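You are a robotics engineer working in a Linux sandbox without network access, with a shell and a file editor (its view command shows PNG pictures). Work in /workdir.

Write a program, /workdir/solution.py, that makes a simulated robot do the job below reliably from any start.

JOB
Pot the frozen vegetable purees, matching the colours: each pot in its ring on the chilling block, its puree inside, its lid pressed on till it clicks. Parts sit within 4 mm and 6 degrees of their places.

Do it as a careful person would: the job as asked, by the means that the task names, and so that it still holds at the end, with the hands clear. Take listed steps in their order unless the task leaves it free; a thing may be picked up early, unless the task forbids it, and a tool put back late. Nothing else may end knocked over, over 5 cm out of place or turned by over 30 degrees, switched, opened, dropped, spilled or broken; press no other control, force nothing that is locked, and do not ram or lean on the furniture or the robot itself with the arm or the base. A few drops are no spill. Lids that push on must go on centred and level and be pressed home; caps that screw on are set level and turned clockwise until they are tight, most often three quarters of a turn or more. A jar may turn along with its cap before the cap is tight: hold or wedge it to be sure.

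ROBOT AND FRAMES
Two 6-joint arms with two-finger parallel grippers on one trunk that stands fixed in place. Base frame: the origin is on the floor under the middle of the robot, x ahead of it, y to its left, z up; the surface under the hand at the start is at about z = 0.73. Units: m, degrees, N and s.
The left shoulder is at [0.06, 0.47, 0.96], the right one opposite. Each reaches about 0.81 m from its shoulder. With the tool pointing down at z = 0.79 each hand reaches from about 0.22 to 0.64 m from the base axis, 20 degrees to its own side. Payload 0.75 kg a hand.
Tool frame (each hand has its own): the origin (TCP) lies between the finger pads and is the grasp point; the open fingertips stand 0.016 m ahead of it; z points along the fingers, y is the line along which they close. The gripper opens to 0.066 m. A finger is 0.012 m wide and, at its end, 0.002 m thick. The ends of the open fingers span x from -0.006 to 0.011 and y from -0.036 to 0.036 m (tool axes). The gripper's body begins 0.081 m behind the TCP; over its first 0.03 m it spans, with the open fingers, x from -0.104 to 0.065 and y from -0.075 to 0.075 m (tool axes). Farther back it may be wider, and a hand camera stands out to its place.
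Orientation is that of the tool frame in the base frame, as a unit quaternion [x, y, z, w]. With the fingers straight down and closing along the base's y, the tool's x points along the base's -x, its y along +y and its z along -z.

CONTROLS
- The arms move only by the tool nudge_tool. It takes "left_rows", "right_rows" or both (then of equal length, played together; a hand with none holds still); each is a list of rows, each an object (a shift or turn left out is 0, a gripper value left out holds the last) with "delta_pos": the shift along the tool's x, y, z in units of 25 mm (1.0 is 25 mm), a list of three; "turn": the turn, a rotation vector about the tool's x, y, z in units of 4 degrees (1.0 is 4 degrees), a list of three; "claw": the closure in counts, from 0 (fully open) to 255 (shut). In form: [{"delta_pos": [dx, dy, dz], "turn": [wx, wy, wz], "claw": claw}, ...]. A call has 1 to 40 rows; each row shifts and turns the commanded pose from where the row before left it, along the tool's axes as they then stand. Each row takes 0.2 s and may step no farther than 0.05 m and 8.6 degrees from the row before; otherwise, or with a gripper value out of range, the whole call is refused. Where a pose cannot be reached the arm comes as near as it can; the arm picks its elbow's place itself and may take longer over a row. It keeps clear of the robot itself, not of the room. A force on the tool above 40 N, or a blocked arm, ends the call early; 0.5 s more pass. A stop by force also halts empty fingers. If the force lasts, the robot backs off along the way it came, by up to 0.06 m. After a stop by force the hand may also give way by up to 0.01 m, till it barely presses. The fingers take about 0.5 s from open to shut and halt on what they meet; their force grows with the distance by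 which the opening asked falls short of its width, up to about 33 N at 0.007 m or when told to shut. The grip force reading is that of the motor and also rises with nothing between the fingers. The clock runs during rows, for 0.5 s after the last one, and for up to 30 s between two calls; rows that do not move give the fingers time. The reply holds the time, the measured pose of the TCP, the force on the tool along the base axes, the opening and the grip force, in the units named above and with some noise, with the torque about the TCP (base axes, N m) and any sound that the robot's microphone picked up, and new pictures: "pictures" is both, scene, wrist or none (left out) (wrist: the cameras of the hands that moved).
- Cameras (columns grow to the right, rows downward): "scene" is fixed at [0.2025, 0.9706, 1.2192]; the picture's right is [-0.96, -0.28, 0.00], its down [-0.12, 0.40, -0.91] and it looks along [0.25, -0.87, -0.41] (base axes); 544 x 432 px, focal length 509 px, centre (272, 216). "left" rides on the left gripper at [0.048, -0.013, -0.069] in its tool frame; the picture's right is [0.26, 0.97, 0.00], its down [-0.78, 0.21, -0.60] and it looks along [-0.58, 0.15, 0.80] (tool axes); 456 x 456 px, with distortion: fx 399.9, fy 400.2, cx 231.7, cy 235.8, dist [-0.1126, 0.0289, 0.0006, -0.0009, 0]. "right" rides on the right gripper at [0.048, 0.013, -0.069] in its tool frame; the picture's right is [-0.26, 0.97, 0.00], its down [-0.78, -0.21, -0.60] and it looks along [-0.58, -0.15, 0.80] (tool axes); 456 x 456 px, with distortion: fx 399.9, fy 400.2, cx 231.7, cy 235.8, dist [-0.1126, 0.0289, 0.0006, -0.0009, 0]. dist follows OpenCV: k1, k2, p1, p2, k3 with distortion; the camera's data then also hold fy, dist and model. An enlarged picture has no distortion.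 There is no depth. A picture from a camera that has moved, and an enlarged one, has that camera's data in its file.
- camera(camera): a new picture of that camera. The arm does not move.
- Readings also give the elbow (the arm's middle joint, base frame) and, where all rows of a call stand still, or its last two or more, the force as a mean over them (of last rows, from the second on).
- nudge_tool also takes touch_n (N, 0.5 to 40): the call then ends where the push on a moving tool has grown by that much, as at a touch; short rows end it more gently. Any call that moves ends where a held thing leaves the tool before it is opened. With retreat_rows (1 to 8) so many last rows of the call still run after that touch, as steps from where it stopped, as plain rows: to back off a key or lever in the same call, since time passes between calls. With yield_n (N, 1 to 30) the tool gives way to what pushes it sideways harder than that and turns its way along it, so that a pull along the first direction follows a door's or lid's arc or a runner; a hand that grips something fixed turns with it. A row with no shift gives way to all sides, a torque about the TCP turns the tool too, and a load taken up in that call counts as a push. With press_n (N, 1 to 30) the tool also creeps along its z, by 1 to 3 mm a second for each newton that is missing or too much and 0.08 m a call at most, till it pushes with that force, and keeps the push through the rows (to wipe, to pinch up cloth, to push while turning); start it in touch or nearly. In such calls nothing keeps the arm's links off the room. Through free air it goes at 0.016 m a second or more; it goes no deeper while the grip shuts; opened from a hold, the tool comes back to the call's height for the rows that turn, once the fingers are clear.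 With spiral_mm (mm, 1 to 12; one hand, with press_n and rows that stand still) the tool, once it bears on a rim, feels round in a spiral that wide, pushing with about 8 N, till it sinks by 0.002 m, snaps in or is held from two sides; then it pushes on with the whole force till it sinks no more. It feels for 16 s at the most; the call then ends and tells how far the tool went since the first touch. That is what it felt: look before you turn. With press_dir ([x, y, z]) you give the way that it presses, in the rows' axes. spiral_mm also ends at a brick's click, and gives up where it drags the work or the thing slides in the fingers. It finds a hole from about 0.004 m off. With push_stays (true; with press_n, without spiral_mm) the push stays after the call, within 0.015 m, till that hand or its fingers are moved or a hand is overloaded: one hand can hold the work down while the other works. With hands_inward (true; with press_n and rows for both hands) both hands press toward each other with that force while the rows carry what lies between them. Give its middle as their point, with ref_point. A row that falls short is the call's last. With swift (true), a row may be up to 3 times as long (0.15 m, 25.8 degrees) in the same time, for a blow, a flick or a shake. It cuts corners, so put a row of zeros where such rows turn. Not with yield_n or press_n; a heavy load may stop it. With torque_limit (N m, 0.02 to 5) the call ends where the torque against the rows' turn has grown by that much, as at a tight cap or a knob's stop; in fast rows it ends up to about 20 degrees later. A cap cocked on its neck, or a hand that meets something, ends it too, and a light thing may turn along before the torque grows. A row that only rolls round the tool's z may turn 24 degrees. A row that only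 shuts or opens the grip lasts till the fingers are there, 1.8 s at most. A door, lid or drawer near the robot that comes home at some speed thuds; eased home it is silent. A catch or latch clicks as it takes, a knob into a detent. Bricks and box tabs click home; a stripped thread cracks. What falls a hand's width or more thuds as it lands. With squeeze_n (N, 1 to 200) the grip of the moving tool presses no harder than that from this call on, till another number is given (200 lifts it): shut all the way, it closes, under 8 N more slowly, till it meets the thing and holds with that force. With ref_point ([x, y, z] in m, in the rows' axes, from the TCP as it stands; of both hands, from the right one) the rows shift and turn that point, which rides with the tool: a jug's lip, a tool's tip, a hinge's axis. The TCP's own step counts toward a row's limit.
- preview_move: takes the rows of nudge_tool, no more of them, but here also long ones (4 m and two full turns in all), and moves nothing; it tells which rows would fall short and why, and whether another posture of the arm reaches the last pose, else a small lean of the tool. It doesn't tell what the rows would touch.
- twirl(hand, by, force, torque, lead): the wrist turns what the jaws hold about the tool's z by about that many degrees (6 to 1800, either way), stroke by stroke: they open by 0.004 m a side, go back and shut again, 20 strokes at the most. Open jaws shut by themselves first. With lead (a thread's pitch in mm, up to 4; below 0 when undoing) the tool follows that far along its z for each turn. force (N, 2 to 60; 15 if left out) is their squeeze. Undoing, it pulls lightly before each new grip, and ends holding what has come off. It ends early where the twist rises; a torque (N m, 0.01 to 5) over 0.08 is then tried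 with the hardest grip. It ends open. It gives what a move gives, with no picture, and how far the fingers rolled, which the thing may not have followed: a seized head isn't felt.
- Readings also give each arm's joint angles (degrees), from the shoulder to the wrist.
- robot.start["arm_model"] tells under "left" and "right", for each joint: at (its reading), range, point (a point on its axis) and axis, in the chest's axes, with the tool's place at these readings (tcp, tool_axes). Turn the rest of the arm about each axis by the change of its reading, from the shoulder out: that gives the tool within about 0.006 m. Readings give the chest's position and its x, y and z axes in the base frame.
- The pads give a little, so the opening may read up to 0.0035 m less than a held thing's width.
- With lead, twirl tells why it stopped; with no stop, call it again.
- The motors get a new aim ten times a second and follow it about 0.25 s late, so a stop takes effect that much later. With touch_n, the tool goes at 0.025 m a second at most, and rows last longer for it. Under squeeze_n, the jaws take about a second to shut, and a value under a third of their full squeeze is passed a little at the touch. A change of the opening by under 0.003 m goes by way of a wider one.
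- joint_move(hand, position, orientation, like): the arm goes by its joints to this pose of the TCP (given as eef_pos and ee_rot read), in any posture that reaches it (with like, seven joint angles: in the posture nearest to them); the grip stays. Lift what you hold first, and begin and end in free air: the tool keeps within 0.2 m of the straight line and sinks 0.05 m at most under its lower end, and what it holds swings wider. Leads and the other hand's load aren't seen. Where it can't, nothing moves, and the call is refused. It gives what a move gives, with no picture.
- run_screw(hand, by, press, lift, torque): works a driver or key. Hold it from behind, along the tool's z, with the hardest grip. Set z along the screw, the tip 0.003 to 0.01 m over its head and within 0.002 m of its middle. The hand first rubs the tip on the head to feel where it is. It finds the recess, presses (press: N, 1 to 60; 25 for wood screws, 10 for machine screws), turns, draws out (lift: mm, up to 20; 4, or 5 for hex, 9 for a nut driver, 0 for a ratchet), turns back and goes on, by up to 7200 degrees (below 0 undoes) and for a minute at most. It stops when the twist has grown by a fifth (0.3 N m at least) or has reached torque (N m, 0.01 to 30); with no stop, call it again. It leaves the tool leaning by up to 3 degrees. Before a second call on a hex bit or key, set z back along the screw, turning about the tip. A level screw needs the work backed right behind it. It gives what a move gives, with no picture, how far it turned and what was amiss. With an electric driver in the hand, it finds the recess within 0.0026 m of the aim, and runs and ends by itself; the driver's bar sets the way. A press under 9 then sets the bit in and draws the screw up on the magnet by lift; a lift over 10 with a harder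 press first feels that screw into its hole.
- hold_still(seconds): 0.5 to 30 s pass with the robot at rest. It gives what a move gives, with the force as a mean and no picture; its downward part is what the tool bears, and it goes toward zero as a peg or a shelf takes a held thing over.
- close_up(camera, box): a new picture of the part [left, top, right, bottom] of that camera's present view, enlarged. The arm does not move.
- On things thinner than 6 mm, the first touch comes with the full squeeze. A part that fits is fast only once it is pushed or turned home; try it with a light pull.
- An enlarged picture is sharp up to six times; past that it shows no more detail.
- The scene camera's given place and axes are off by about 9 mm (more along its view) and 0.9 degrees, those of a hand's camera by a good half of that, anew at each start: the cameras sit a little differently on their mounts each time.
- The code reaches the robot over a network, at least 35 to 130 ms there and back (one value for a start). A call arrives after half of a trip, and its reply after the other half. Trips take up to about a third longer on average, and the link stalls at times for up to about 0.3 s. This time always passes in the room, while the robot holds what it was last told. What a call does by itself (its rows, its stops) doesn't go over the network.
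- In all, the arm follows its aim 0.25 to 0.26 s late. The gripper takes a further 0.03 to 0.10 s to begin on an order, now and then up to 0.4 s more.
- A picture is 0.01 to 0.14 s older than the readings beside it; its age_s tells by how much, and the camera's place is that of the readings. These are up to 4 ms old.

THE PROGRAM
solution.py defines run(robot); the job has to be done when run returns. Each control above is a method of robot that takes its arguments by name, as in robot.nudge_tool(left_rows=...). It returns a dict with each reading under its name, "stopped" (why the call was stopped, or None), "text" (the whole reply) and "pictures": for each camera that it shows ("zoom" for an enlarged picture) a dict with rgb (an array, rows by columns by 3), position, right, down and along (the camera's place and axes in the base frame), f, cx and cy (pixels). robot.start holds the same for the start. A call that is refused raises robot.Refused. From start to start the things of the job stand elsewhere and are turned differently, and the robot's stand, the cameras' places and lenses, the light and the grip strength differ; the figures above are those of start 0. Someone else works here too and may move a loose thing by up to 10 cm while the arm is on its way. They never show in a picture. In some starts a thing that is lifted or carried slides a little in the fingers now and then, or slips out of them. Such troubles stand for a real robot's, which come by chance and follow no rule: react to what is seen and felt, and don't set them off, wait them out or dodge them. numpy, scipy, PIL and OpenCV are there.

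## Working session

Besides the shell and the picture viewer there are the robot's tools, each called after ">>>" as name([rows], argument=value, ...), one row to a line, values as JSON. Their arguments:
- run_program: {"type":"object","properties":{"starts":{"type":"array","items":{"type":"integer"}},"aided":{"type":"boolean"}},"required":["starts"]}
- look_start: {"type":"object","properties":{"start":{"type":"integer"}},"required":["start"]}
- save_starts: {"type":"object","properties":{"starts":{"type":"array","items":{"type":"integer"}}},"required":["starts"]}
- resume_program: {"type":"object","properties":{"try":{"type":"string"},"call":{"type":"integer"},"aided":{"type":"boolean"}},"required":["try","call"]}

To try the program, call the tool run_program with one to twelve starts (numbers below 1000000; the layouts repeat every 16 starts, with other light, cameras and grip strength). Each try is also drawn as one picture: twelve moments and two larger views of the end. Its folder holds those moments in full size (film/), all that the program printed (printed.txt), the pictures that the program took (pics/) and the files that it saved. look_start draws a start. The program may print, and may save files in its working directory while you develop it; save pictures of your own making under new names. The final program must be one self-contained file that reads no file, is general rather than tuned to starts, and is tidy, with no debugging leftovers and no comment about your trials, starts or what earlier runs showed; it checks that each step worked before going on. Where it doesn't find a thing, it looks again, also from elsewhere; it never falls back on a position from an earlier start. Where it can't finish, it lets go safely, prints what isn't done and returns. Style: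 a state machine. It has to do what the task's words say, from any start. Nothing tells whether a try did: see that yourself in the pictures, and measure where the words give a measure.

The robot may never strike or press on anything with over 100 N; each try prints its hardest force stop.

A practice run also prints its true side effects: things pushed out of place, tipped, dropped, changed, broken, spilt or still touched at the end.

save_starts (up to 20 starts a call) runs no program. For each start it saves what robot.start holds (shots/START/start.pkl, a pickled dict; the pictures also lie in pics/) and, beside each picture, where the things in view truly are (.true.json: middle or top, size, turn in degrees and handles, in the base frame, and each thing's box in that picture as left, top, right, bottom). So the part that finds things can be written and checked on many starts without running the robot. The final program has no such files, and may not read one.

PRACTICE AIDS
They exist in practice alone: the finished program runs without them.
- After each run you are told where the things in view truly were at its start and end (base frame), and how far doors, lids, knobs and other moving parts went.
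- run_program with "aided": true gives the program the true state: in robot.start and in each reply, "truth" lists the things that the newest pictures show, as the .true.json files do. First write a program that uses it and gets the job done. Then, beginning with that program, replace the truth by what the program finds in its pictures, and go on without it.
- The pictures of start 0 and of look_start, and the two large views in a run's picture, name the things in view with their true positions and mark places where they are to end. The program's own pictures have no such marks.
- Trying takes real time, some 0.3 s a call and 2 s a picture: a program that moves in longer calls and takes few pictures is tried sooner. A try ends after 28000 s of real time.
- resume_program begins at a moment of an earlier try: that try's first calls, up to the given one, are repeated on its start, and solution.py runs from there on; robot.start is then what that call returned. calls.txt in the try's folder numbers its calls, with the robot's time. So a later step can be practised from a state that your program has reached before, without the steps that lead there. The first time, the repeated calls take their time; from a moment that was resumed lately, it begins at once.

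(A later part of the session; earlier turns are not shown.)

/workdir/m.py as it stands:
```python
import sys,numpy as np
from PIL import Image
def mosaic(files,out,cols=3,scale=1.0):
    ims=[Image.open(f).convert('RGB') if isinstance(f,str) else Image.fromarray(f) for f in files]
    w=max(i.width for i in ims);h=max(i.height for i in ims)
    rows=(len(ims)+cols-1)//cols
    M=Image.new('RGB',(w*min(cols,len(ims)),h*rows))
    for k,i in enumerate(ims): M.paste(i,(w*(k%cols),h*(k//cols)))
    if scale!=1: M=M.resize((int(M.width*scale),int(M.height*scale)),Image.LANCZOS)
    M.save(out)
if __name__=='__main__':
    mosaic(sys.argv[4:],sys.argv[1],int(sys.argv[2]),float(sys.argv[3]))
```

```bash
cd /workdir && cat src/e_bench.py src/f_plan.py
```

```text
# ---------------------------------------------------------------- what is known of the table

def name_of(shape, colour):
    return f"{colour} {shape.name}"


class Bench:
    """The block with its coloured rings, the parts seated on it, and the loose parts."""

    def __init__(self, calibration):
        self.calibration = calibration
        self.rings = {}      # colour: centre in the block's axes
        self.seated = {}     # name: part in the block's axes
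        self.loose = {}      # name: part
        self.last_seen = {}  # name: place

    @property
    def block_pose(self):
        x, y, yaw = self.calibration.block
        return np.array([x, y, 0.0]), about_z(yaw)

    def block_distance(self, points):
        position, axes = self.block_pose
        return box_distance((points - position) @ axes, 0.0, BLOCK_HALF)

    def parts(self):
        return [*self.loose.values(), *(part.moved(self.block_pose) for part in self.seated.values())]

    def goal(self, shape, colour, foot_z):
        """A part over its ring or, if that holds its pot already, over the pot."""
        pot = self.seated.get(name_of(POT, colour))
        x, y, _ = pot.middle if pot else self.rings[colour]
        z = foot_z + (np.clip(pot.foot[2] - POT.seat_z, -0.002, 0.002) if pot else 0.0)
        return Part(shape, np.array([x, y, z + shape.height / 2]), colour=colour).moved(self.block_pose)

    def centre_pot(self, colour):
        """Moves a pot, as it is known, to where both it and its puree are nearest to the middle of their ring."""
        pot, puree = (self.seated[name_of(shape, colour)] for shape in (POT, PUREE))
        shift = (self.rings[colour] - 0.6 * pot.middle - 0.4 * puree.middle) * [1, 1, 0]
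        pot.middle, puree.middle = pot.middle + shift, puree.middle + shift

    def note(self, part):
        self.loose[part.name] = part.settled()
        self.last_seen[part.name] = part.middle

    def seat(self, part):
        self.loose.pop(part.name, None)
        self.seated[part.name] = part.relative_to(self.block_pose)
        self.last_seen[part.name] = part.middle

    def track_block(self, view, hidden=(), start=None):
        """Refines the calibration by the rings in a picture. False if they are not where they should be."""
        bare = view.without(part.body(0.002) for part in [*self.parts(), *hidden])
        expected, spread = self.calibration.expect(view.side, view.reading)
        if start is None:
            fit = fit_block(bare, expected, spread, (8, 5, 3, 2, 2))
        else:
            fit = fit_block(bare, expected, spread, (12, 10, 8, 5, 3, 2, 2), np.r_[expected[:6], start])
        if fit.seen["rings"] < 0.06:
            return start is None
        surprise = (fit.values - expected) @ np.linalg.solve(spread, fit.values - expected)
        note("  block", fit.seen["rings"], fit.support["rings"], surprise)
        if fit.support["rings"] < 0.6 or surprise > 150:
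            return False
        self.calibration.absorb(view.side, view.reading, fit.values, fit.spread)
        view.set_pose(self.calibration.true_pose(view.side, view.reading))
        return True

    def find_block(self, view, anew, least=0.6):
        """Looks for the block anywhere in a picture. False if it does not show well."""
        guess, score = spot_block(view)
        if score < least:
            return False
        yaw = self.calibration.block[2]
        guess[2] = yaw + (guess[2] - yaw + np.pi / 2) % np.pi - np.pi / 2
        if anew:
            self.calibration.release_block(guess)
        return self.track_block(view, start=guess)

    def read_rings(self, views):
        band = circle((RING_OUTER + RING_INNER) / 2)
        costs = []
        for centre in RING_CENTRES:
            samples = [view.colours(on_block(self.calibration.block, centre + band)) for view in views]
            costs.append(np.mean([colour_costs(colours) for colours in samples if len(colours) > 20], axis=0))
        self.rings = {COLOURS[colour]: RING_CENTRES[ring] for ring, colour in zip(*linear_sum_assignment(costs))}

    def on_table(self, place):
        return self.block_distance(place) > 0 and card_distance(np.r_[place[:2], TABLE_Z]) > -0.01

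    def update(self, views):
        """Notes the loose parts that these pictures show, and returns their names."""
        things = one_each([s for view in views for s in spot_parts(view, (TABLE_Z + BOARD_Z) / 2, self.on_table)])
        seen = []
        for shape in SHAPES:
            mine = [s for s in things if s.part.shape is shape]
            colours = [colour for colour in COLOURS if name_of(shape, colour) not in self.seated]
            costs = np.array([[self.doubt(s, colour) for colour in colours] for s in mine]).reshape(len(mine), len(colours))
            for row, column in zip(*linear_sum_assignment(np.minimum(costs, 12))):
                if costs[row, column] < 12:
                    part = replace(mine[row].part, colour=colours[column])
                    self.note(part)
                    seen.append(part.name)
        return seen

    def refind(self, view, guess, within):
        """Notes a loose part afresh if it shows near the guess, in its colour."""
        sighting = find_part(view, guess, within, margin=3, least=0.62)
        if sighting is None:
            return False
        colours = skin(view, sighting.part)
        if len(colours) < 30 or colour_costs(colours)[COLOURS.index(guess.colour)] > 6:
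            return False
        self.note(sighting.part)
        return True

    def doubt(self, sighting, colour):
        """How much speaks against a sighting being the part of this colour."""
        known = self.loose.get(name_of(sighting.part.shape, colour))
        elsewhere = known is not None and flat_distance(known.middle, sighting.part.middle) > 0.025
        return sighting.costs[COLOURS.index(colour)] + (8 + 8 * elsewhere) * max(0.9 - sighting.quality, 0) + 6 * elsewhere

    def confirm(self, view, shape, colour):
        """The part as a slanting view shows it in its seat, or None if it does not sit there."""
        seat = self.goal(shape, colour, shape.seat_z)
        if shape is PUREE:
            pot = find_part(view, replace(self.goal(POT, colour, POT.seat_z), shape=FILLED_POT), 0.005, least=0.45)
            if pot is None:
                return None
            self.seat(replace(pot.part, shape=POT))
            seat = self.goal(shape, colour, shape.seat_z)
            plan = Plan(view, seat.top[2], seat.top, 0.035)
            peaks = plan.peaks(plan.circles(shape.marks[0][0]), 0.5, 0.002)
            note("puree", pot.part.middle, pot.quality, [(np.round((place - seat.top)[:2] * 1000, 1).tolist(), round(float(score), 2)) for place, score in peaks[:2]])
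            tops = [place for place, _ in peaks if flat_distance(place, seat.top) < 0.005]
            return replace(seat, middle=seat.middle + tops[0] - seat.top) if tops else None
        sighting = find_part(view, seat, 0.008, margin=8)
        if sighting is None:
            return None
        part = sighting.part
        note("confirm", part.name, (part.middle - seat.middle) * 1000, part.tilt / DEG, sighting.quality)
        seated = flat_distance(part.middle, seat.middle) < 0.004 and abs(part.middle[2] - seat.middle[2]) < 0.005
        return part if seated and part.tilt < 6 * DEG else None


# ---------------------------------------------------------------- choosing poses

LEANS = np.r_[10:38:4, 38:52:2] * DEG
TURNS = np.outer((1, -1), np.r_[4:20:4, 22:180:10]).ravel() * DEG  # of a hand's heading from its arm's


def headings(hand, place):
    return bearing(hand.side, place) + TURNS


def hold_at(part, lean, height):
    """A part in the axes of a tool that leans so and has the corner of its fingertips at a height on the part."""
    tool = leaning(0.0, lean)
    return replace(part, middle=FINGER_CORNER + tool.T @ [0.0015, 0, part.shape.height / 2 - height], axis=tool.T @ UP)


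def hand_pose(hold, part, heading):
    """The pose of a hand with this heading at which what it holds coincides with `part`."""
    level = leaning(heading, 0.0)
    tool = swing(UP, part.axis) @ swing(level @ hold.axis, UP) @ level
    return part.middle - tool @ hold.middle, tool


def strain(q):
    """How awkward a posture is: near 0 if it is comfortable, infinite if the arm cannot take it."""
    waist, shoulder, elbow, roll, pitch, turn = np.abs(q[0]) / DEG, *(q[1:3] / DEG), *(np.abs(q[3:]) / DEG)
    if not (waist < 110 and -60 < shoulder < 70.8 and 26 < elbow < 165 and roll < 160 and 9 < pitch < 115 and turn < 168):
        return np.inf
    excess = np.array([(shoulder - 63) / 4, (55 - elbow) / 15, (elbow - 140) / 20, (28 - pitch) / 10,
                       (roll - 80) / 50, (turn - 155) / 12])
    return float(np.sum(np.maximum(excess, 0) ** 2))


@dataclass
class Move:
    """One hand's carrying of a part to its seat or, for want of reach, to a spot on the table."""
    cost: float
    hand: Hand = None
    hold: Part = None
    heading: float = 0.0
    goal: Part = None
    to_seat: bool = True


class Planner:
    """Rates the hands' poses by posture and by the room around them, apart from the named parts.

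    Poses like the shunned ones, at which something has gone wrong, cost extra.
    """

    def __init__(self, bench, ignoring=(), shunned=()):
        self.bench, self.shunned = bench, shunned
        self.others = [part for part in bench.parts() if part.name not in ignoring]
        self.columns = np.array([[*part.middle[:2], part.shape.radius + 0.004 + np.sin(part.tilt) * part.shape.height / 2,
                                  max(part.body()[:, 2].max(), ground_under(part.middle) + part.shape.height)]
                                 for part in self.others]).reshape(-1, 4)
        self.tables = {}

    def crowding(self, pose):
        points, room = hull_at(pose), HAND_HULL[:, 3]
        x, y, z = points.T
        at_x, at_y, radius, top = self.columns.T[:, :, None]
        gaps = np.vstack([z - TABLE_Z, card_distance(points), wall_distance(points), np.maximum(x - PLATFORM_X, z - PLATFORM_Z),
                          np.maximum(self.bench.block_distance(points) - 0.002, z - BLOCK_Z),
                          np.maximum(np.hypot(x - at_x, y - at_y) - radius, z - top)])
        boards = np.array([np.maximum(box_distance(points, *board) - 0.004, z - BOARD_Z) for board in BOARDS])
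        slack, board_slack = (((g - room) / (0.001 + 0.5 * room)).min(axis=1) for g in (gaps, boards))
        return np.inf if slack.min() < -1 else 3 * (np.exp(-slack).sum() + np.exp(-np.maximum(board_slack, -0.7)).sum())

    def height_error(self, part):
        """How much higher a loose part must truly stand than it was measured, to rest on the table or a board."""
        if self.bench.block_distance(part.middle) < part.shape.radius:
            return 0.0
        lowest = part.body()[:, 2].min()
        return (BOARD_Z if part.tilt < 1e-3 and lowest > (TABLE_Z + BOARD_Z) / 2 else TABLE_Z) - lowest

    def rate(self, hand, pose, height_error=0.0):
        """The cost of a pose, and its joint angles."""
        q = inverse(hand.side, pose)
        if q[2] < ELBOW_BEND + 1e-3:
            return np.inf, q
        cost = self.crowding(raised(pose, height_error))
        if cost < np.inf:
            q = hand.joints_for(pose, rounds=1)
            cost += sum(2.0 for position, tool in self.shunned
                        if np.linalg.norm(position - pose[0]) < 0.08 and np.trace(tool.T @ pose[1]) > 2.85)
        return cost + strain(q), q

    def easiest(self, hand, poses, near):
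        """Of some poses, each with a cost of its own, the best for an arm that comes from joint angles `near`."""
        rated = [(self.rate(hand, pose), own, k) for k, (pose, own) in enumerate(poses)]
        return min((cost + own + 0.5 * np.abs(q - near).sum(), k) for (cost, q), own, k in rated)

    def best_heading(self, hand, hold, part):
        options = headings(hand, part.middle)
        cost, k = self.easiest(hand, [(hand_pose(hold, part, heading), 0.0) for heading in options], hand.joints)
        return cost, options[k]

    def viewpoint(self, hand, target, eye_z, near=None):
        """Cost and pose of a look at a place, slanting enough to show how a part there leans."""
        poses = []
        for lean, heading in product((42, 34, 26), headings(hand, target)):
            tool = leaning(heading, lean * DEG)
            ray = tool @ hand.mount[1] @ [0.0, -0.2, 1.0]
            poses.append(((target + ray * (eye_z - target[2]) / ray[2] - tool @ hand.mount[0], tool), (42 - lean) / 6))
        cost, k = self.easiest(hand, poses, hand.joints if near is None else near)
        return cost, poses[k][0]

    def table(self, hand, part):
        """Cost and last joint angle of holding a part where it is, by lean and heading."""
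        if (hand, part) not in self.tables:
            holds, error = [hold_at(part, lean, part.shape.grip_height) for lean in LEANS], self.height_error(part)
            rated = [[self.rate(hand, hand_pose(hold, part, heading), error) for heading in headings(hand, part.middle)]
                     for hold in holds]
            self.tables[hand, part] = np.array([[(cost, q[5]) for cost, q in row] for row in rated]).transpose(2, 0, 1)
        return self.tables[hand, part]

    def leg(self, hand, part, goal):
        """The best way for one hand to carry a part to a goal."""
        (pick, pick_turn), (place, place_turn) = self.table(hand, part), self.table(hand, goal)
        pick = pick + 0.3 * (pick_turn * hand.outward > 0) + 0.5 * ((LEANS[:, None] - 26 * DEG) / (14 * DEG)) ** 2
        total = pick[:, :, None] + place[:, None, :] + 0.08 * (pick_turn[:, :, None] - place_turn[:, None, :]) ** 2
        lean, heading, _ = np.unravel_index(total.argmin(), total.shape)
        return Move(total.min(), hand, hold_at(part, LEANS[lean], part.shape.grip_height), headings(hand, part.middle)[heading], goal)

    def free_spots(self, part):
        """The part as it would stand at the roomiest flat places between the arms."""
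        spots = []
        for x, y in product(np.arange(0.27, 0.66, 0.015), np.arange(-0.30, 0.301, 0.015)):
            place = np.array([x, y, TABLE_Z])
            to_boards = min(box_distance(place, *board) for board in BOARDS)
            to_parts = min((flat_distance(place, other.middle) - other.shape.radius for other in self.others), default=1.0)
            room = min(abs(to_boards) - 0.004, self.bench.block_distance(place), card_distance(place), to_parts - 0.005)
            if room > part.shape.radius + 0.016:
                place[2] = ground_under(place) + part.shape.height / 2
                spots.append((min(room, 0.075) - 0.1 * abs(y) - 0.03 * x, replace(part, middle=place, axis=UP)))
        chosen = []
        for _, spot in sorted(spots, key=lambda item: -item[0]):
            if len(chosen) < 10 and all(flat_distance(spot.middle, other.middle) > 0.055 for other in chosen):
                chosen.append(spot)
        return chosen

    def sketch(self, hands, part, seat):
        """A first idea of which hand takes a part, and how."""
        direct = min((self.leg(hand, part, seat) for hand in hands), key=lambda move: move.cost)
        return direct if direct.cost < 6 else min((self.leg(hand, part, part) for hand in hands), key=lambda move: move.cost)

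    def plan(self, hand, hands, part, seat):
        """The first move, by one hand, of the best way to seat a part; its cost is infinite if there is none."""
        best = self.leg(hand, part, seat)
        to_beat = best.cost
        for spot in self.free_spots(part) if to_beat > 6 else ():
            first = self.leg(hand, part, spot)
            if 4 + first.cost < to_beat:
                total = 4 + first.cost + min(self.leg(second, spot, seat).cost for second in hands)
                if total < to_beat:
                    best, to_beat = replace(first, to_seat=False), total
        return best

    def spot_for(self, hand, hold, hands, seat):
        """Where a hand can best set down what it holds, for a new grasp; None if it reaches no free spot."""
        best, to_beat = None, np.inf
        for spot in self.free_spots(hold):
            cost = self.best_heading(hand, hold, spot)[0]
            if cost < to_beat:
                cost += min(100, *(self.leg(second, spot, seat).cost for second in hands))
                if cost < to_beat:
                    best, to_beat = spot, cost
        return best
```

```bash
cd /workdir && cat dev/x_press.py dev/rec.py dev/r_trials.py dev/ed.py; ls snaps | head -40; ls runs | tail -15
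```

```text
MOST_SETBACKS=40
import json
VARIANTS=[(0,.0015,'plain'),(5,.0015,'plain'),(5,.003,'plain'),(8,.003,'plain'),(5,.003,'sweep'),(8,.003,'sweep')]
VEG={'red':'tomato','green':'pea','orange':'carrot','purple':'beetroot','white':'potato','yellow':'pumpkin'}
RNG=np.random.default_rng();COUNT=Counter();ORDER=[]
_choose=Job.choose
def choose(job):
    for c in COLOURS:
        pot=job.bench.seated.get(c+' pot')
        if pot and c+' puree' not in job.bench.seated: job.bench.seated[c+' puree']=replace(pot,shape=PUREE)
    return _choose(job)
Job.choose=choose
def truth(job): return {t['name']:t for t in job.hand.reply.get('truth',[])}
def true_pot(job):
    T=truth(job);p,b=T.get(job.colour+' freezer pot'),T.get('chilling block')
    if p and b:
        pot=job.bench.seated[job.colour+' pot'];d=(np.array(p['centre'])-b['centre'])@job.bench.block_pose[1]
        yaw=(b['yaw']*DEG-job.calibration.block[2]+np.pi/2)%np.pi-np.pi/2
        return pot,d
    return None,None
_aim,_press=Job.aim,Job.press
BIAS={}
def dipped(job,z,al,b):
    pose=job.pose_over_goal(z);foot=pose[0]+pose[1]@job.held.foot;ahead=unit(cross(pose[1][:,1],UP)*-1)
    ahead*=np.sign(ahead@about_z(job.move.heading)[:,0])
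    tool=swing(UP,UP*np.cos(al*DEG)-ahead*np.sin(al*DEG))@pose[1]
    return (foot-b*ahead+UP*LID.radius*np.sin(al*DEG)-tool@job.held.foot,tool),ahead
def aim(job):
    if job.shape is not LID or not job.move.to_seat: return _aim(job)
    hand=job.hand
    job.calibration.loosen_block();job.take_aim()
    if job.planner().best_heading(hand,job.held,job.seat)[0]==np.inf: job.snags=9;raise Trouble('hold')
    pot,d=true_pot(job)
    if pot is not None:
        off=BIAS.setdefault(job.colour,pot.middle-d);pot.middle=np.r_[(d+off)[:2],pot.middle[2]]
    if not ORDER: ORDER.extend(RNG.permutation(len(VARIANTS)))
    job.variant=al,b,mode=VARIANTS[ORDER.pop()]
    if job.planner().crowding(dipped(job,LID.seat_z-0.004,al,b)[0])>30: job.variant=al,b,mode=VARIANTS[0]
    hand.glide(dipped(job,LID.entry_z+0.011,al,b)[0]);job.take_aim()
    hand.line_up(dipped(job,LID.entry_z+0.003,al,b)[0],0.0012,job.held.foot)
    return State.PRESS
def push(hand,force,share,rows):
    levers=jacobian(hand.side,hand.joints)[:3];way=unit(share*unit(levers@(hand.COMPLIANCE*levers[2]))+(1-share)*UP)
    hand.reply=hand.robot.nudge_tool(**{f"{hand.side}_rows":rows},press_n=force,press_dir=(-way@hand.pose[1]).tolist())
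    hand.command,hand.adrift=hand.reading,True
    return "snap" in str(hand.reply.get("heard",""))
def press(job):
    hand=job.hand;al,b,mode=job.variant;COUNT[job.colour]+=1;last=COUNT[job.colour]>=5
    ahead=dipped(job,.78,al,b)[1];R=np.column_stack([ahead,cross(UP,ahead),UP]);miss=lambda:list(hand.miss(job.pose_over_goal(LID.seat_z),job.held.foot)@R*1000)
    def st():
        T=truth(job);l,p,bl=T.get(job.colour+' pot lid'),T.get(job.colour+' freezer pot'),T.get('chilling block')
        return (list((np.array(l['centre'])-p['centre'])@R*1000)+[l['tilt']] if l and p else [np.nan]*4)+[p['tilt'] if p else np.nan]+(list(np.array(bl['centre'])@R*1000)[:2] if bl else [np.nan]*2)
    row=dict(k='%d %s'%(al,mode),b=b,last=last,m0=miss(),s0=st(),elbow=hand.joints[2]/DEG,colour=job.colour,side=hand.side,lean=angle_between(job.held.axis,-UP)/DEG,turn=(job.move.heading-bearing(hand.side,hand.pose[0]))/DEG);t0=hand.reply['time']
    step={"delta_pos":(ahead@hand.pose[1]*0.001/0.025).tolist()}
    clicked=push(hand,5,0.0,[{},{},{}]) if mode=='plain' else push(hand,3,0.0,[step]*4+[{},{}])
    row.update(m1=miss(),s1=st(),dt=hand.reply['time']-t0,n=REC[0].n,clicked=clicked,stop=hand.reply['stopped'],f=hand.reply.get(hand.side+'_mean force'))
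    if not clicked and last:
        share=float(RNG.choice([0.5,1.0]));clicked=push(hand,16,share,[{},{}]);row.update(share=share,m2=miss(),s2=st(),clicked2=clicked)
    if clicked:
        job.bench.seat(job.seat);open('trials.txt','a').write(json.dumps(row)+'\n');job.release();return State.CHOOSE
    hand.glide(raised(hand.pose,0.035),0.006,learn=False);row['up']=miss()
    if row['up'][2]<30: hand.glide(raised(hand.pose,0.025),0.008,learn=False)
    hand.jump(raised(hand.pose,0.01))
    before=job.held;job.check_hold();row['pivot']=angle_between(before.axis,job.held.axis)/DEG
    open('trials.txt','a').write(json.dumps(row)+'\n')
    if COUNT[job.colour]>7: job.snags=9;job.setbacks[job.name]=99;raise Trouble('enough')
    return State.CARRY
Job.aim,Job.press=aim,press
Job.inspect=lambda job:State.DONE
"""development only: records every call of a try"""
import pickle, traceback, time, glob, os
class Rec:
    def __init__(s,robot):
        s._r=robot;s.start=robot.start;s.Refused=robot.Refused;s.n=-1;s.file=open('log.pkl','wb');s.add('start',{},robot.start)
    def add(s,*e): s.n+=1;pickle.dump(e,s.file);s.file.flush()
    def __getattr__(s,name):
        f=getattr(s._r,name)
        def g(**k):
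            try: r=f(**k)
            except s.Refused as e: s.add(name,k,str(e));raise
            s.add(name,k,r);return r
        return g
def plain(job):
    P=lambda p:(p.shape.name,p.middle,p.axis,p.colour);b=job.bench
    return dict(cal=(job.calibration.state,job.calibration.spread),rings=b.rings,last_seen=dict(b.last_seen),
        seated={k:P(p) for k,p in b.seated.items()},loose={k:P(p) for k,p in b.loose.items()},hand=job.hand and job.hand.side,
        hands={h.side:(h.mount,h.command,h.band_shift.copy(),{k:v for k,v in h.reply.items() if k not in('pictures','truth')}) for h in job.hands})
def restore(robot):
    """the Job as it was at the moment from which this try is resumed"""
    for f in sorted(glob.glob('/workdir/snaps/*.pkl'),reverse=True):
        run=os.path.basename(f)[:-4]
        for n,(t,pos,d) in pickle.load(open(f,'rb')).items():
            if abs(t-robot.start['time'])<2.5 and np.allclose(pos,np.r_[robot.start['left_eef_pos'],robot.start['right_eef_pos']],atol=0.0015): break
        else: continue
        break
    else: raise SystemExit('no snapshot at %r'%({k:robot.start.get(k) for k in ('time','left_eef_pos','right_eef_pos')},))
    note('resumed',run,n);now=robot.start;robot.start=d['start'];job=Job(robot);robot.start=now
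    S={s.name:s for s in SHAPES};P=lambda p:Part(S[p[0]],*p[1:]);b=job.bench
    job.calibration.state,job.calibration.spread=d['cal'];b.rings,b.last_seen=d['rings'],d['last_seen']
    b.seated={k:P(p) for k,p in d['seated'].items()};b.loose={k:P(p) for k,p in d['loose'].items()}
    for h in job.hands:
        h.mount,h.command,h.band_shift,h.reply=d['hands'][h.side]
        if h.side==d['hand']: job.hand=h
    job.survey=lambda:State.CHOOSE
    return job
def keep(job,store,n,start):
    reply=max((h.reply for h in job.hands),key=lambda r:r['time'])
    store[n]=(reply['time'],np.r_[reply['left_eef_pos'],reply['right_eef_pos']],dict(plain(job),start=start))
def recorded(fn):
    def run(robot):
        import builtins
        r=Rec(robot);REC[:]=[r];t=time.time();pr=builtins.print
        builtins.print=lambda *a,**k:note("!!!",*a)
        store={};choose=Job.choose;name=os.path.basename(os.getcwd());start=[robot.start]
        def kept(job):
            keep(job,store,r.n,start[0]);pickle.dump(store,open('/workdir/snaps/%s.pkl'%name,'wb'));return choose(job)
        if robot.start['time']<1: Job.choose=kept
        try: fn(r) if robot.start['time']<1 else restore(r).run()
        except Exception: note('!!! crash',traceback.format_exc());raise
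        finally:
            builtins.print=pr
            print(([l for l in open('notes.txt') if '!!!' in l] or [''])[-1].strip(),'| real %.0f s, cpu %.0f s, calls %d'%(time.time()-t,time.process_time(),r.n))
    return run
def note(*a):
    f=lambda x:(np.array2string(x,precision=3 if np.abs(x).max(initial=0)<1 else 1,suppress_small=True,max_line_width=200).replace('\n','') if isinstance(x,np.ndarray) else '%.2f'%x if isinstance(x,float) else str(x))
    open('notes.txt','a').write('[%d] '%REC[0].n+' '.join(map(f,a))+'\n')
REC=[]
import json,glob,sys,numpy as np
np.set_printoptions(precision=1,suppress=True,linewidth=220,formatter={'float':lambda x:'%4.1f'%x})
T=[dict(json.loads(l),run=f.split('/')[-2][9:]) for f in sorted(glob.glob('/workdir/runs/%s*/trials.txt'%sys.argv[1])) for l in open(f)]
for t in T: t['ok']=t['clicked'] or (t['m1'][2]<4.5 and (not np.isfinite(t['s1'][2]) or t['s1'][2]<22))
if __name__=='__main__':
  for key in sorted({(t['k'],t['b']) for t in T}):
    A=[t for t in T if (t['k'],t['b'])==key];G=[t for t in A if t['ok']]
    print(key,'n',len(A),'ok',len(G),'clicked',sum(t['clicked'] for t in A),'dt %.1f'%np.mean([t['dt'] for t in A]),'m0',np.mean([t['m0'] for t in A],0),'m1',np.mean([t['m1'] for t in A],0),np.std([t['m1'] for t in A],0),'f',np.mean([t['f'] for t in A if t['f']],0),'pivot>7:',sum(t.get('pivot',0)>7 for t in A))
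  if len(sys.argv)>2:
    for t in [t for t in T if t['run'] in sys.argv[2:] and np.isfinite(t['s1'][0])]:
        print(t['run'],t['n'],t['colour'][:3],t['k'],t['b']*1000,'e%.0f'%t['elbow'],np.array(t['m0']),np.array(t['m1']),np.array(t['s0'][:5]),np.array(t['s1'][:5]),'%.0fs p%.0f'%(t['dt'],t.get('pivot',0)),*([np.array(t['m2']),np.array(t['s2'][:5]),t['clicked2']] if 'm2' in t else []))
def sub(path, old, new):
    path='/workdir/src/'+path if '/' not in path else path
    s=open(path).read()
    assert s.count(old)==1, (path, old, s.count(old))
    open(path,'w').write(s.replace(old,new))
def between(path, a, b, new):
    path='/workdir/src/'+path if '/' not in path else path
    s=open(path).read()
    i=s.index(a); j=s.index(b,i) if b else len(s)
    open(path,'w').write(s[:i]+new+s[j:])
A,B,C,D,E,F,G='a_base.py b_view.py c_scene.py d_hand.py e_bench.py f_plan.py g_job.py'.split()
014_start7.pkl
014_start8.pkl
016_start0.pkl
016_start1.pkl
016_start10.pkl
016_start11.pkl
016_start12.pkl
016_start13.pkl
016_start14.pkl
016_start2.pkl
016_start3.pkl
016_start5.pkl
016_start6.pkl
016_start9.pkl
017_start13.pkl
017_start14.pkl
017_start4.pkl
017_start7.pkl
018_start16.pkl
018_start17.pkl
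018_start18.pkl
018_start19.pkl
018_start20.pkl
018_start21.pkl
018_start22.pkl
018_start23.pkl
018_start24.pkl
018_start25.pkl
018_start26.pkl
018_start31.pkl
017_start14
017_start4
017_start7
018_start16
018_start17
018_start18
018_start19
018_start20
018_start21
018_start22
018_start23
018_start24
018_start25
018_start26
018_start31
```

```bash
cd /workdir && cat dev/t_pu4.py dev/dump.py dev/replay.py dev/pics.py dev/logs.py; grep -h '!!!' runs/016_*/notes.txt | sed 's/^\[[0-9]*\] !!! [a-z]* //' | sort | uniq -c | sort -rn; grep -h '!!!' runs/018_*/notes.txt | sed 's/^\[[0-9]*\] !!! [a-z]* //' | sort | uniq -c | sort -rn
```

```text
from show import *
from aimset import PP
np.set_printoptions(precision=2)
O={}
for run in ('016_start5','016_start9','016_start0','016_start10','016_start11','016_start13'):
    V=views(run)
    for i,d in V.items():
        if not d['name'].endswith('puree'): continue
        t={t['name']:t for t in d['truth']}.get(tname(d['name']))
        if not t or d['why'].startswith('observe/look'): continue
        v=mk(d);g=Part(PUREE,np.array(t['centre']))
        if d['held']: g=Part(PUREE,*d['held']).moved(v.pose)
        elif t['tilt']>2: continue
        s=find_part(v,g,.014,least=0)
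        O.setdefault(d['why'],[]).append(np.r_[s.quality,s.fit.evidence,(s.part.middle-t['centre'])[2]*1000])
for k,A in O.items(): A=np.array(A);print(k,len(A),'q',np.sort(A[:,0])[:5],np.median(A[:,0]).round(2),'ev',np.sort(A[:,1])[:3],'z',np.median(A[:,2]).round(1),A[:,2].std().round(1))
"""dump.py RUN : calibrated views with truth -> /workdir/views/RUN.pkl"""
from replay import *
import os
run=sys.argv[1]
log=load_log(f'/workdir/runs/{run}/log.pkl');m=load(f'/workdir/runs/{run}/solution.py');m.print=m.note=lambda *a,**k:None
r=Replay(log);job=m.Job(r);meta={};pend=[]
picture=m.Hand.picture
def pic(h):
    flush();p=picture(h);pend.append((r.i,h,p,h.opening,job.name,job.held and (job.held.middle,job.held.axis),sys._getframe(2).f_code.co_name+'/'+sys._getframe(3).f_code.co_name));return p
def flush(force=False):
    if job.shape is None and not force: return
    for i,h,p,op,name,held,why in pend:
        eye,axes=m.camera_pose(p);tool=axes@h.given_mount[1].T;reading=eye-tool@h.given_mount[0],tool
        meta[i]=dict(side=h.side,mount=h.mount,reading=reading,pose=job.calibration.true_pose(h.side,reading),opening=op,name=name,held=held,why=why,
                     block=job.calibration.block.copy(),rings=dict(job.bench.rings),truth=log[i][2].get('truth',[]),pic=p)
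    pend.clear()
m.Hand.picture=pic
try: job.run()
except End as e: print(e)
flush(True);os.makedirs('/workdir/views',exist_ok=True)
pickle.dump(meta,open(f'/workdir/views/{run}.pkl','wb'));print(run,len(meta))
"""replays a try's replies into the Job of the current (or a given) source"""
import pickle,sys,importlib.util,builtins,numpy as np
sys.path.insert(0,'/workdir/dev');sys.path.insert(0,'/workdir')
np.set_printoptions(precision=2,suppress=True,linewidth=200)
from logs import load_log
class End(BaseException): pass
class Replay:
    class Refused(Exception): pass
    def __init__(s,log,stop=None): s.log=log;s.start=log[0][2];s.i=0;s.stop=stop
    def __getattr__(s,name):
        def g(**k):
            if s.i+1>=len(s.log) or s.i==s.stop: raise End('end at %d'%s.i)
            m,kk,r=s.log[s.i+1]
            if m!=name: raise End('call %d is %s, not %s'%(s.i+1,m,name))
            s.i+=1
            if isinstance(r,str): raise s.Refused(r)
            return r
        return g
    def truth(s,back=0): return {t['name']:t for t in s.log[s.i-back][2].get('truth',[])}
def load(path):
    spec=importlib.util.spec_from_file_location('sol',path);m=importlib.util.module_from_spec(spec);sys.modules['sol']=m;spec.loader.exec_module(m);return m
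def replay(run,hook=None,src=None,stop=None):
    log=load_log(f'/workdir/runs/{run}/log.pkl');m=load(src or f'/workdir/runs/{run}/solution.py')
    r=Replay(log,stop);job=m.Job(r);m.note=(lambda *a:hook(m,job,r,*a)) if hook else (lambda *a:None)
    try: job.run()
    except End as e: print(e)
    return m,job,r
VEG={'red':'tomato','green':'pea','orange':'carrot','purple':'beetroot','white':'potato','yellow':'pumpkin'}
def tname(name):
    c,k=name.split();return {'pot':f'{c} freezer pot','lid':f'{c} pot lid','puree':f'frozen {VEG[c]} puree'}[k]
"""pics.py RUN i j k ... -> v/a.png"""
from replay import *
from m import mosaic
import cv2
ims=[];log=None
for a in sys.argv[1:]:
    if '_' in a: log=load_log(f'/workdir/runs/{a}/log.pkl');run=a;continue
    i=int(a)
    while log[i][0]!='camera': i-=1
    im=np.ascontiguousarray(list(log[i][2]['pictures'].values())[0]['rgb']).copy()
    for c,w in(((0,0,0),3),((255,255,255),1)): cv2.putText(im,'%s %d'%(run,i),(4,16),0,.5,c,w)
    ims.append(im)
mosaic(ims,'../v/a.png',4,1)
import pickle
def load_log(path):
    out=[]
    with open(path,'rb') as f:
        while True:
            try: e=pickle.load(f)
            except (EOFError,pickle.UnpicklingError): return out
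            if isinstance(e,list): return e
            out.append(e)
     25 lid, press: it did not click
     14 lid, carry: it cannot be set down as it is held
      6 pot, insert: it does not go down all the way
      4 lid, find_block: the block does not show
      4 lid, aim: the block is not where it was
      3 purple puree [0.802 0.266 0.735] [0. 0. 1.]
      2 puree, grasp: the part has left the fingers
      2 puree, grasp: stopped in row 8 (left hand): the held thing left the tool; the commanded pose is now the measured one
      2 puree, aim: the part does not show between the fingers
      2 pot, search: it is nowhere to be seen
      2 pot, grasp: it does not show under the hand
      2 lid, search: it is nowhere to be seen
      1 yellow lid [ 0.527 -0.175  0.749] [-0. -0. -1.]
      1 purple puree [0.802 0.267 0.736] [0. 0. 1.]
      1 purple puree [0.802 0.266 0.736] [0. 0. 1.]
      1 purple puree [0.799 0.267 0.746] [0. 0. 1.]
      1 purple puree [0.797 0.268 0.745] [0. 0. 1.]
      1 puree, search: stopped in row 4 (right hand): the arm was blocked (upper arm on something outside); the commanded pose is now the measured one
      1 puree, grasp: it does not show under the hand
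      1 puree, aim: the block is not where it was
      1 pot, grasp: the fingers did not close on it
      1 pot, approach: it is not where it was
      1 pot, aim: stopped in row 6 (left hand): the held thing left the tool; the commanded pose is now the measured one
      1 lid, approach: it is not where it was
      1 lid, aim: stopped in row 5 (left hand): the force on the tool passed its limit at 41 N (the readings are from after the stop); the commanded pose is now the measured one
      1 [829] !!! Not done: white pot, white puree, orange lid, white lid, yellow lid
      1 [770] !!! All six pots are filled and their lids have clicked.
      1 [733] !!! Not done: purple puree, orange lid, purple lid
      1 [687] !!! All six pots are filled and their lids have clicked.
      1 [670] !!! All six pots are filled and their lids have clicked.
      1 [652] !!! All six pots are filled and their lids have clicked.
      1 [640] !!! All six pots are filled and their lids have clicked.
      1 [636] !!! All six pots are filled and their lids have clicked.
      1 [612] !!! All six pots are filled and their lids have clicked.
      1 [569] !!! All six pots are filled and their lids have clicked.
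      1 [538] !!! All six pots are filled and their lids have clicked.
      1 [520] !!! All six pots are filled and their lids have clicked.
     46 lid, press: enough
     12 lid, carry: it cannot be set down as it is held
      4 lid, search: it is nowhere to be seen
      3 pot, grasp: it does not show under the hand
      2 lid, approach: it is not where it was
      2 lid, aim: hold
      2 [782] !!! Not done: red lid, green lid, orange lid, purple lid, white lid, yellow lid
      1 pot, grasp: the fingers met something on the way down
      1 pot, grasp: the fingers did not close on it
      1 pot, approach: it is not where it was
      1 lid, recover: stopped in row 1 (right hand): the force on the tool passed its limit at 40 N (the readings are from after the stop); the commanded pose is now the measured one
      1 lid, grasp: it does not show under the hand
      1 lid, aim: the block is not where it was
      1 [847] !!! Not done: red lid, green lid, orange lid, purple lid, white lid, yellow lid
      1 [799] !!! Not done: red lid, green lid, purple lid, white lid, yellow lid
      1 [773] !!! Not done: red lid, green lid, orange lid, purple lid, white lid, yellow lid
      1 [755] !!! Not done: red lid, green lid, orange lid, purple lid, white lid, yellow lid
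      1 [754] !!! Not done: red lid, green lid, orange lid, purple lid, white lid, yellow lid
      1 [724] !!! Not done: red lid, green lid, orange lid, white lid, yellow lid
      1 [722] !!! Not done: red lid, green lid, orange lid, purple lid, white lid, yellow lid
      1 [711] !!! Not done: red lid, green lid, orange lid, purple lid, white lid, yellow lid
      1 [693] !!! Not done: red lid, green lid, orange lid, purple lid, white lid, yellow lid
      1 [678] !!! Not done: red lid, green lid, orange lid, purple lid, white lid, yellow lid
```

```bash
cd /workdir && grep -c spiral runs/018_*/notes.txt; grep -B3 -A3 spiral runs/018_*/notes.txt | cut -c1-200 | head -60; grep -h -B4 -A3 'does not show under\|met something\|did not close' runs/018_*/notes.txt | cut -c1-220
```

```text
runs/018_start16/notes.txt:0
runs/018_start17/notes.txt:0
runs/018_start18/notes.txt:0
runs/018_start19/notes.txt:0
runs/018_start20/notes.txt:0
runs/018_start21/notes.txt:0
runs/018_start22/notes.txt:0
runs/018_start23/notes.txt:0
runs/018_start24/notes.txt:0
runs/018_start25/notes.txt:0
runs/018_start26/notes.txt:0
runs/018_start31/notes.txt:0
[141]   block 0.41 0.95 0.46
[141] confirm orange pot [-0.4  0.1  1.6] 0.43 0.96
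[143] !!! purple pot, approach: it is not where it was
[151] plan purple pot [0.371 0.328 0.759] [0.09  0.109 0.058] tilt 15.82 left 0.90 lean 34.00 -136.56 True
[153] !!! purple pot, grasp: it does not show under the hand
[157] plan purple pot [0.347 0.411 0.755] [-23.7  82.9  -4.7] tilt 0.00 left 0.82 lean 34.00 -83.64 True
[159]   hover [-0.6  1.1 -0.4] 0.98
[160]   steps 1
--
[113] lower [0.2 0.4 1.1] [-7.5, 6.3, 4.0]
[117]   block 0.58 0.89 0.48
[117] confirm green pot [0.4 0.6 1.3] 0.50 0.89
[119] plan orange pot [0.716 0.426 0.754] [ 0.7 -0.9  1.9] tilt 0.00 left 0.16 lean 30.00 -19.82 True
[121] !!! orange pot, grasp: it does not show under the hand
[126] plan orange pot [0.741 0.345 0.754] [ 24.8 -81.7   0.1] tilt 0.00 left 0.57 lean 34.00 -22.44 True
[129]   hover [ 0.394 -0.993 -0.574] 0.96
[131]   steps 2
--
[66] plan red pot [0.314 0.106 0.754] [-0.9  1.1  1.7] tilt 0.00 right 0.33 lean 34.00 82.20 True
[68]   hover [-0.278  0.019 -0.12 ] 1.00
[69]   steps 1
[70]   down [-1.4 -0.7  1.9] [ 61.7  49.   75.7  29.9  26.7 137.7]
[71] !!! red pot, grasp: the fingers did not close on it
[75] plan red pot [0.255 0.126 0.754] [-59.  20.   0.] tilt 0.00 right 1.22 lean 34.00 133.88 True
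[77]   hover [-0.486  0.309 -0.139] 1.00
[78]   steps 1
--
[123] lower [0.3 0.3 2.3] [-1.6, 2.7, 1.2]
[127]   block 0.55 0.90 0.37
[127] confirm green pot [-0.2  0.5  1.6] 0.42 0.85
[129] plan orange pot [0.396 0.144 0.758] [ 0.3 -2.2 -1.4] tilt 0.00 left 0.41 lean 30.00 -86.08 True
[131] !!! orange pot, grasp: it does not show under the hand
[136] plan orange pot [0.395 0.147 0.759] [-1.7  2.5  1.2] tilt 13.91 left 0.37 lean 30.00 -106.00 True
[139]   hover [0.8 1.6 0.3] 0.99
[141]   steps 2
--
[146] confirm orange pot [ 0.7 -0.3  1.7] 0.32 0.87
[148] plan purple pot [0.662 0.309 0.762] [-0.4 -0.7  2.8] tilt 0.00 left 0.57 lean 38.00 -56.96 True
[150]   hover [ 0.257  0.106 -0.095] 0.98
[152]   steps 2
[157] !!! purple pot, grasp: the fingers met something on the way down
[162] plan purple pot [0.604 0.311 0.762] [-58.2   2.   -0. ] tilt 0.00 left 0.65 lean 38.00 -88.28 True
[165]   hover [-0.404  0.074  0.394] 1.00
[166]   steps 1
--
[278]   steps 3
[283]   hold [ 1.   0.3 -1.3] 10.03 0.85
[283] !!! red lid, press: enough
[310] plan green lid [ 0.446 -0.379  0.748] [-0.6 -1.3  2.5] tilt 0.00 right 1.51 lean 18.00 85.31 True
[312] !!! green lid, grasp: it does not show under the hand
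[316] plan green lid [ 0.515 -0.378  0.743] [69.   1.  -4.3] tilt 11.16 right 6.20 lean 22.00 73.48 True
[318]   hover [-0.309  0.289 -0.545] 0.55
[320]   steps 2
```

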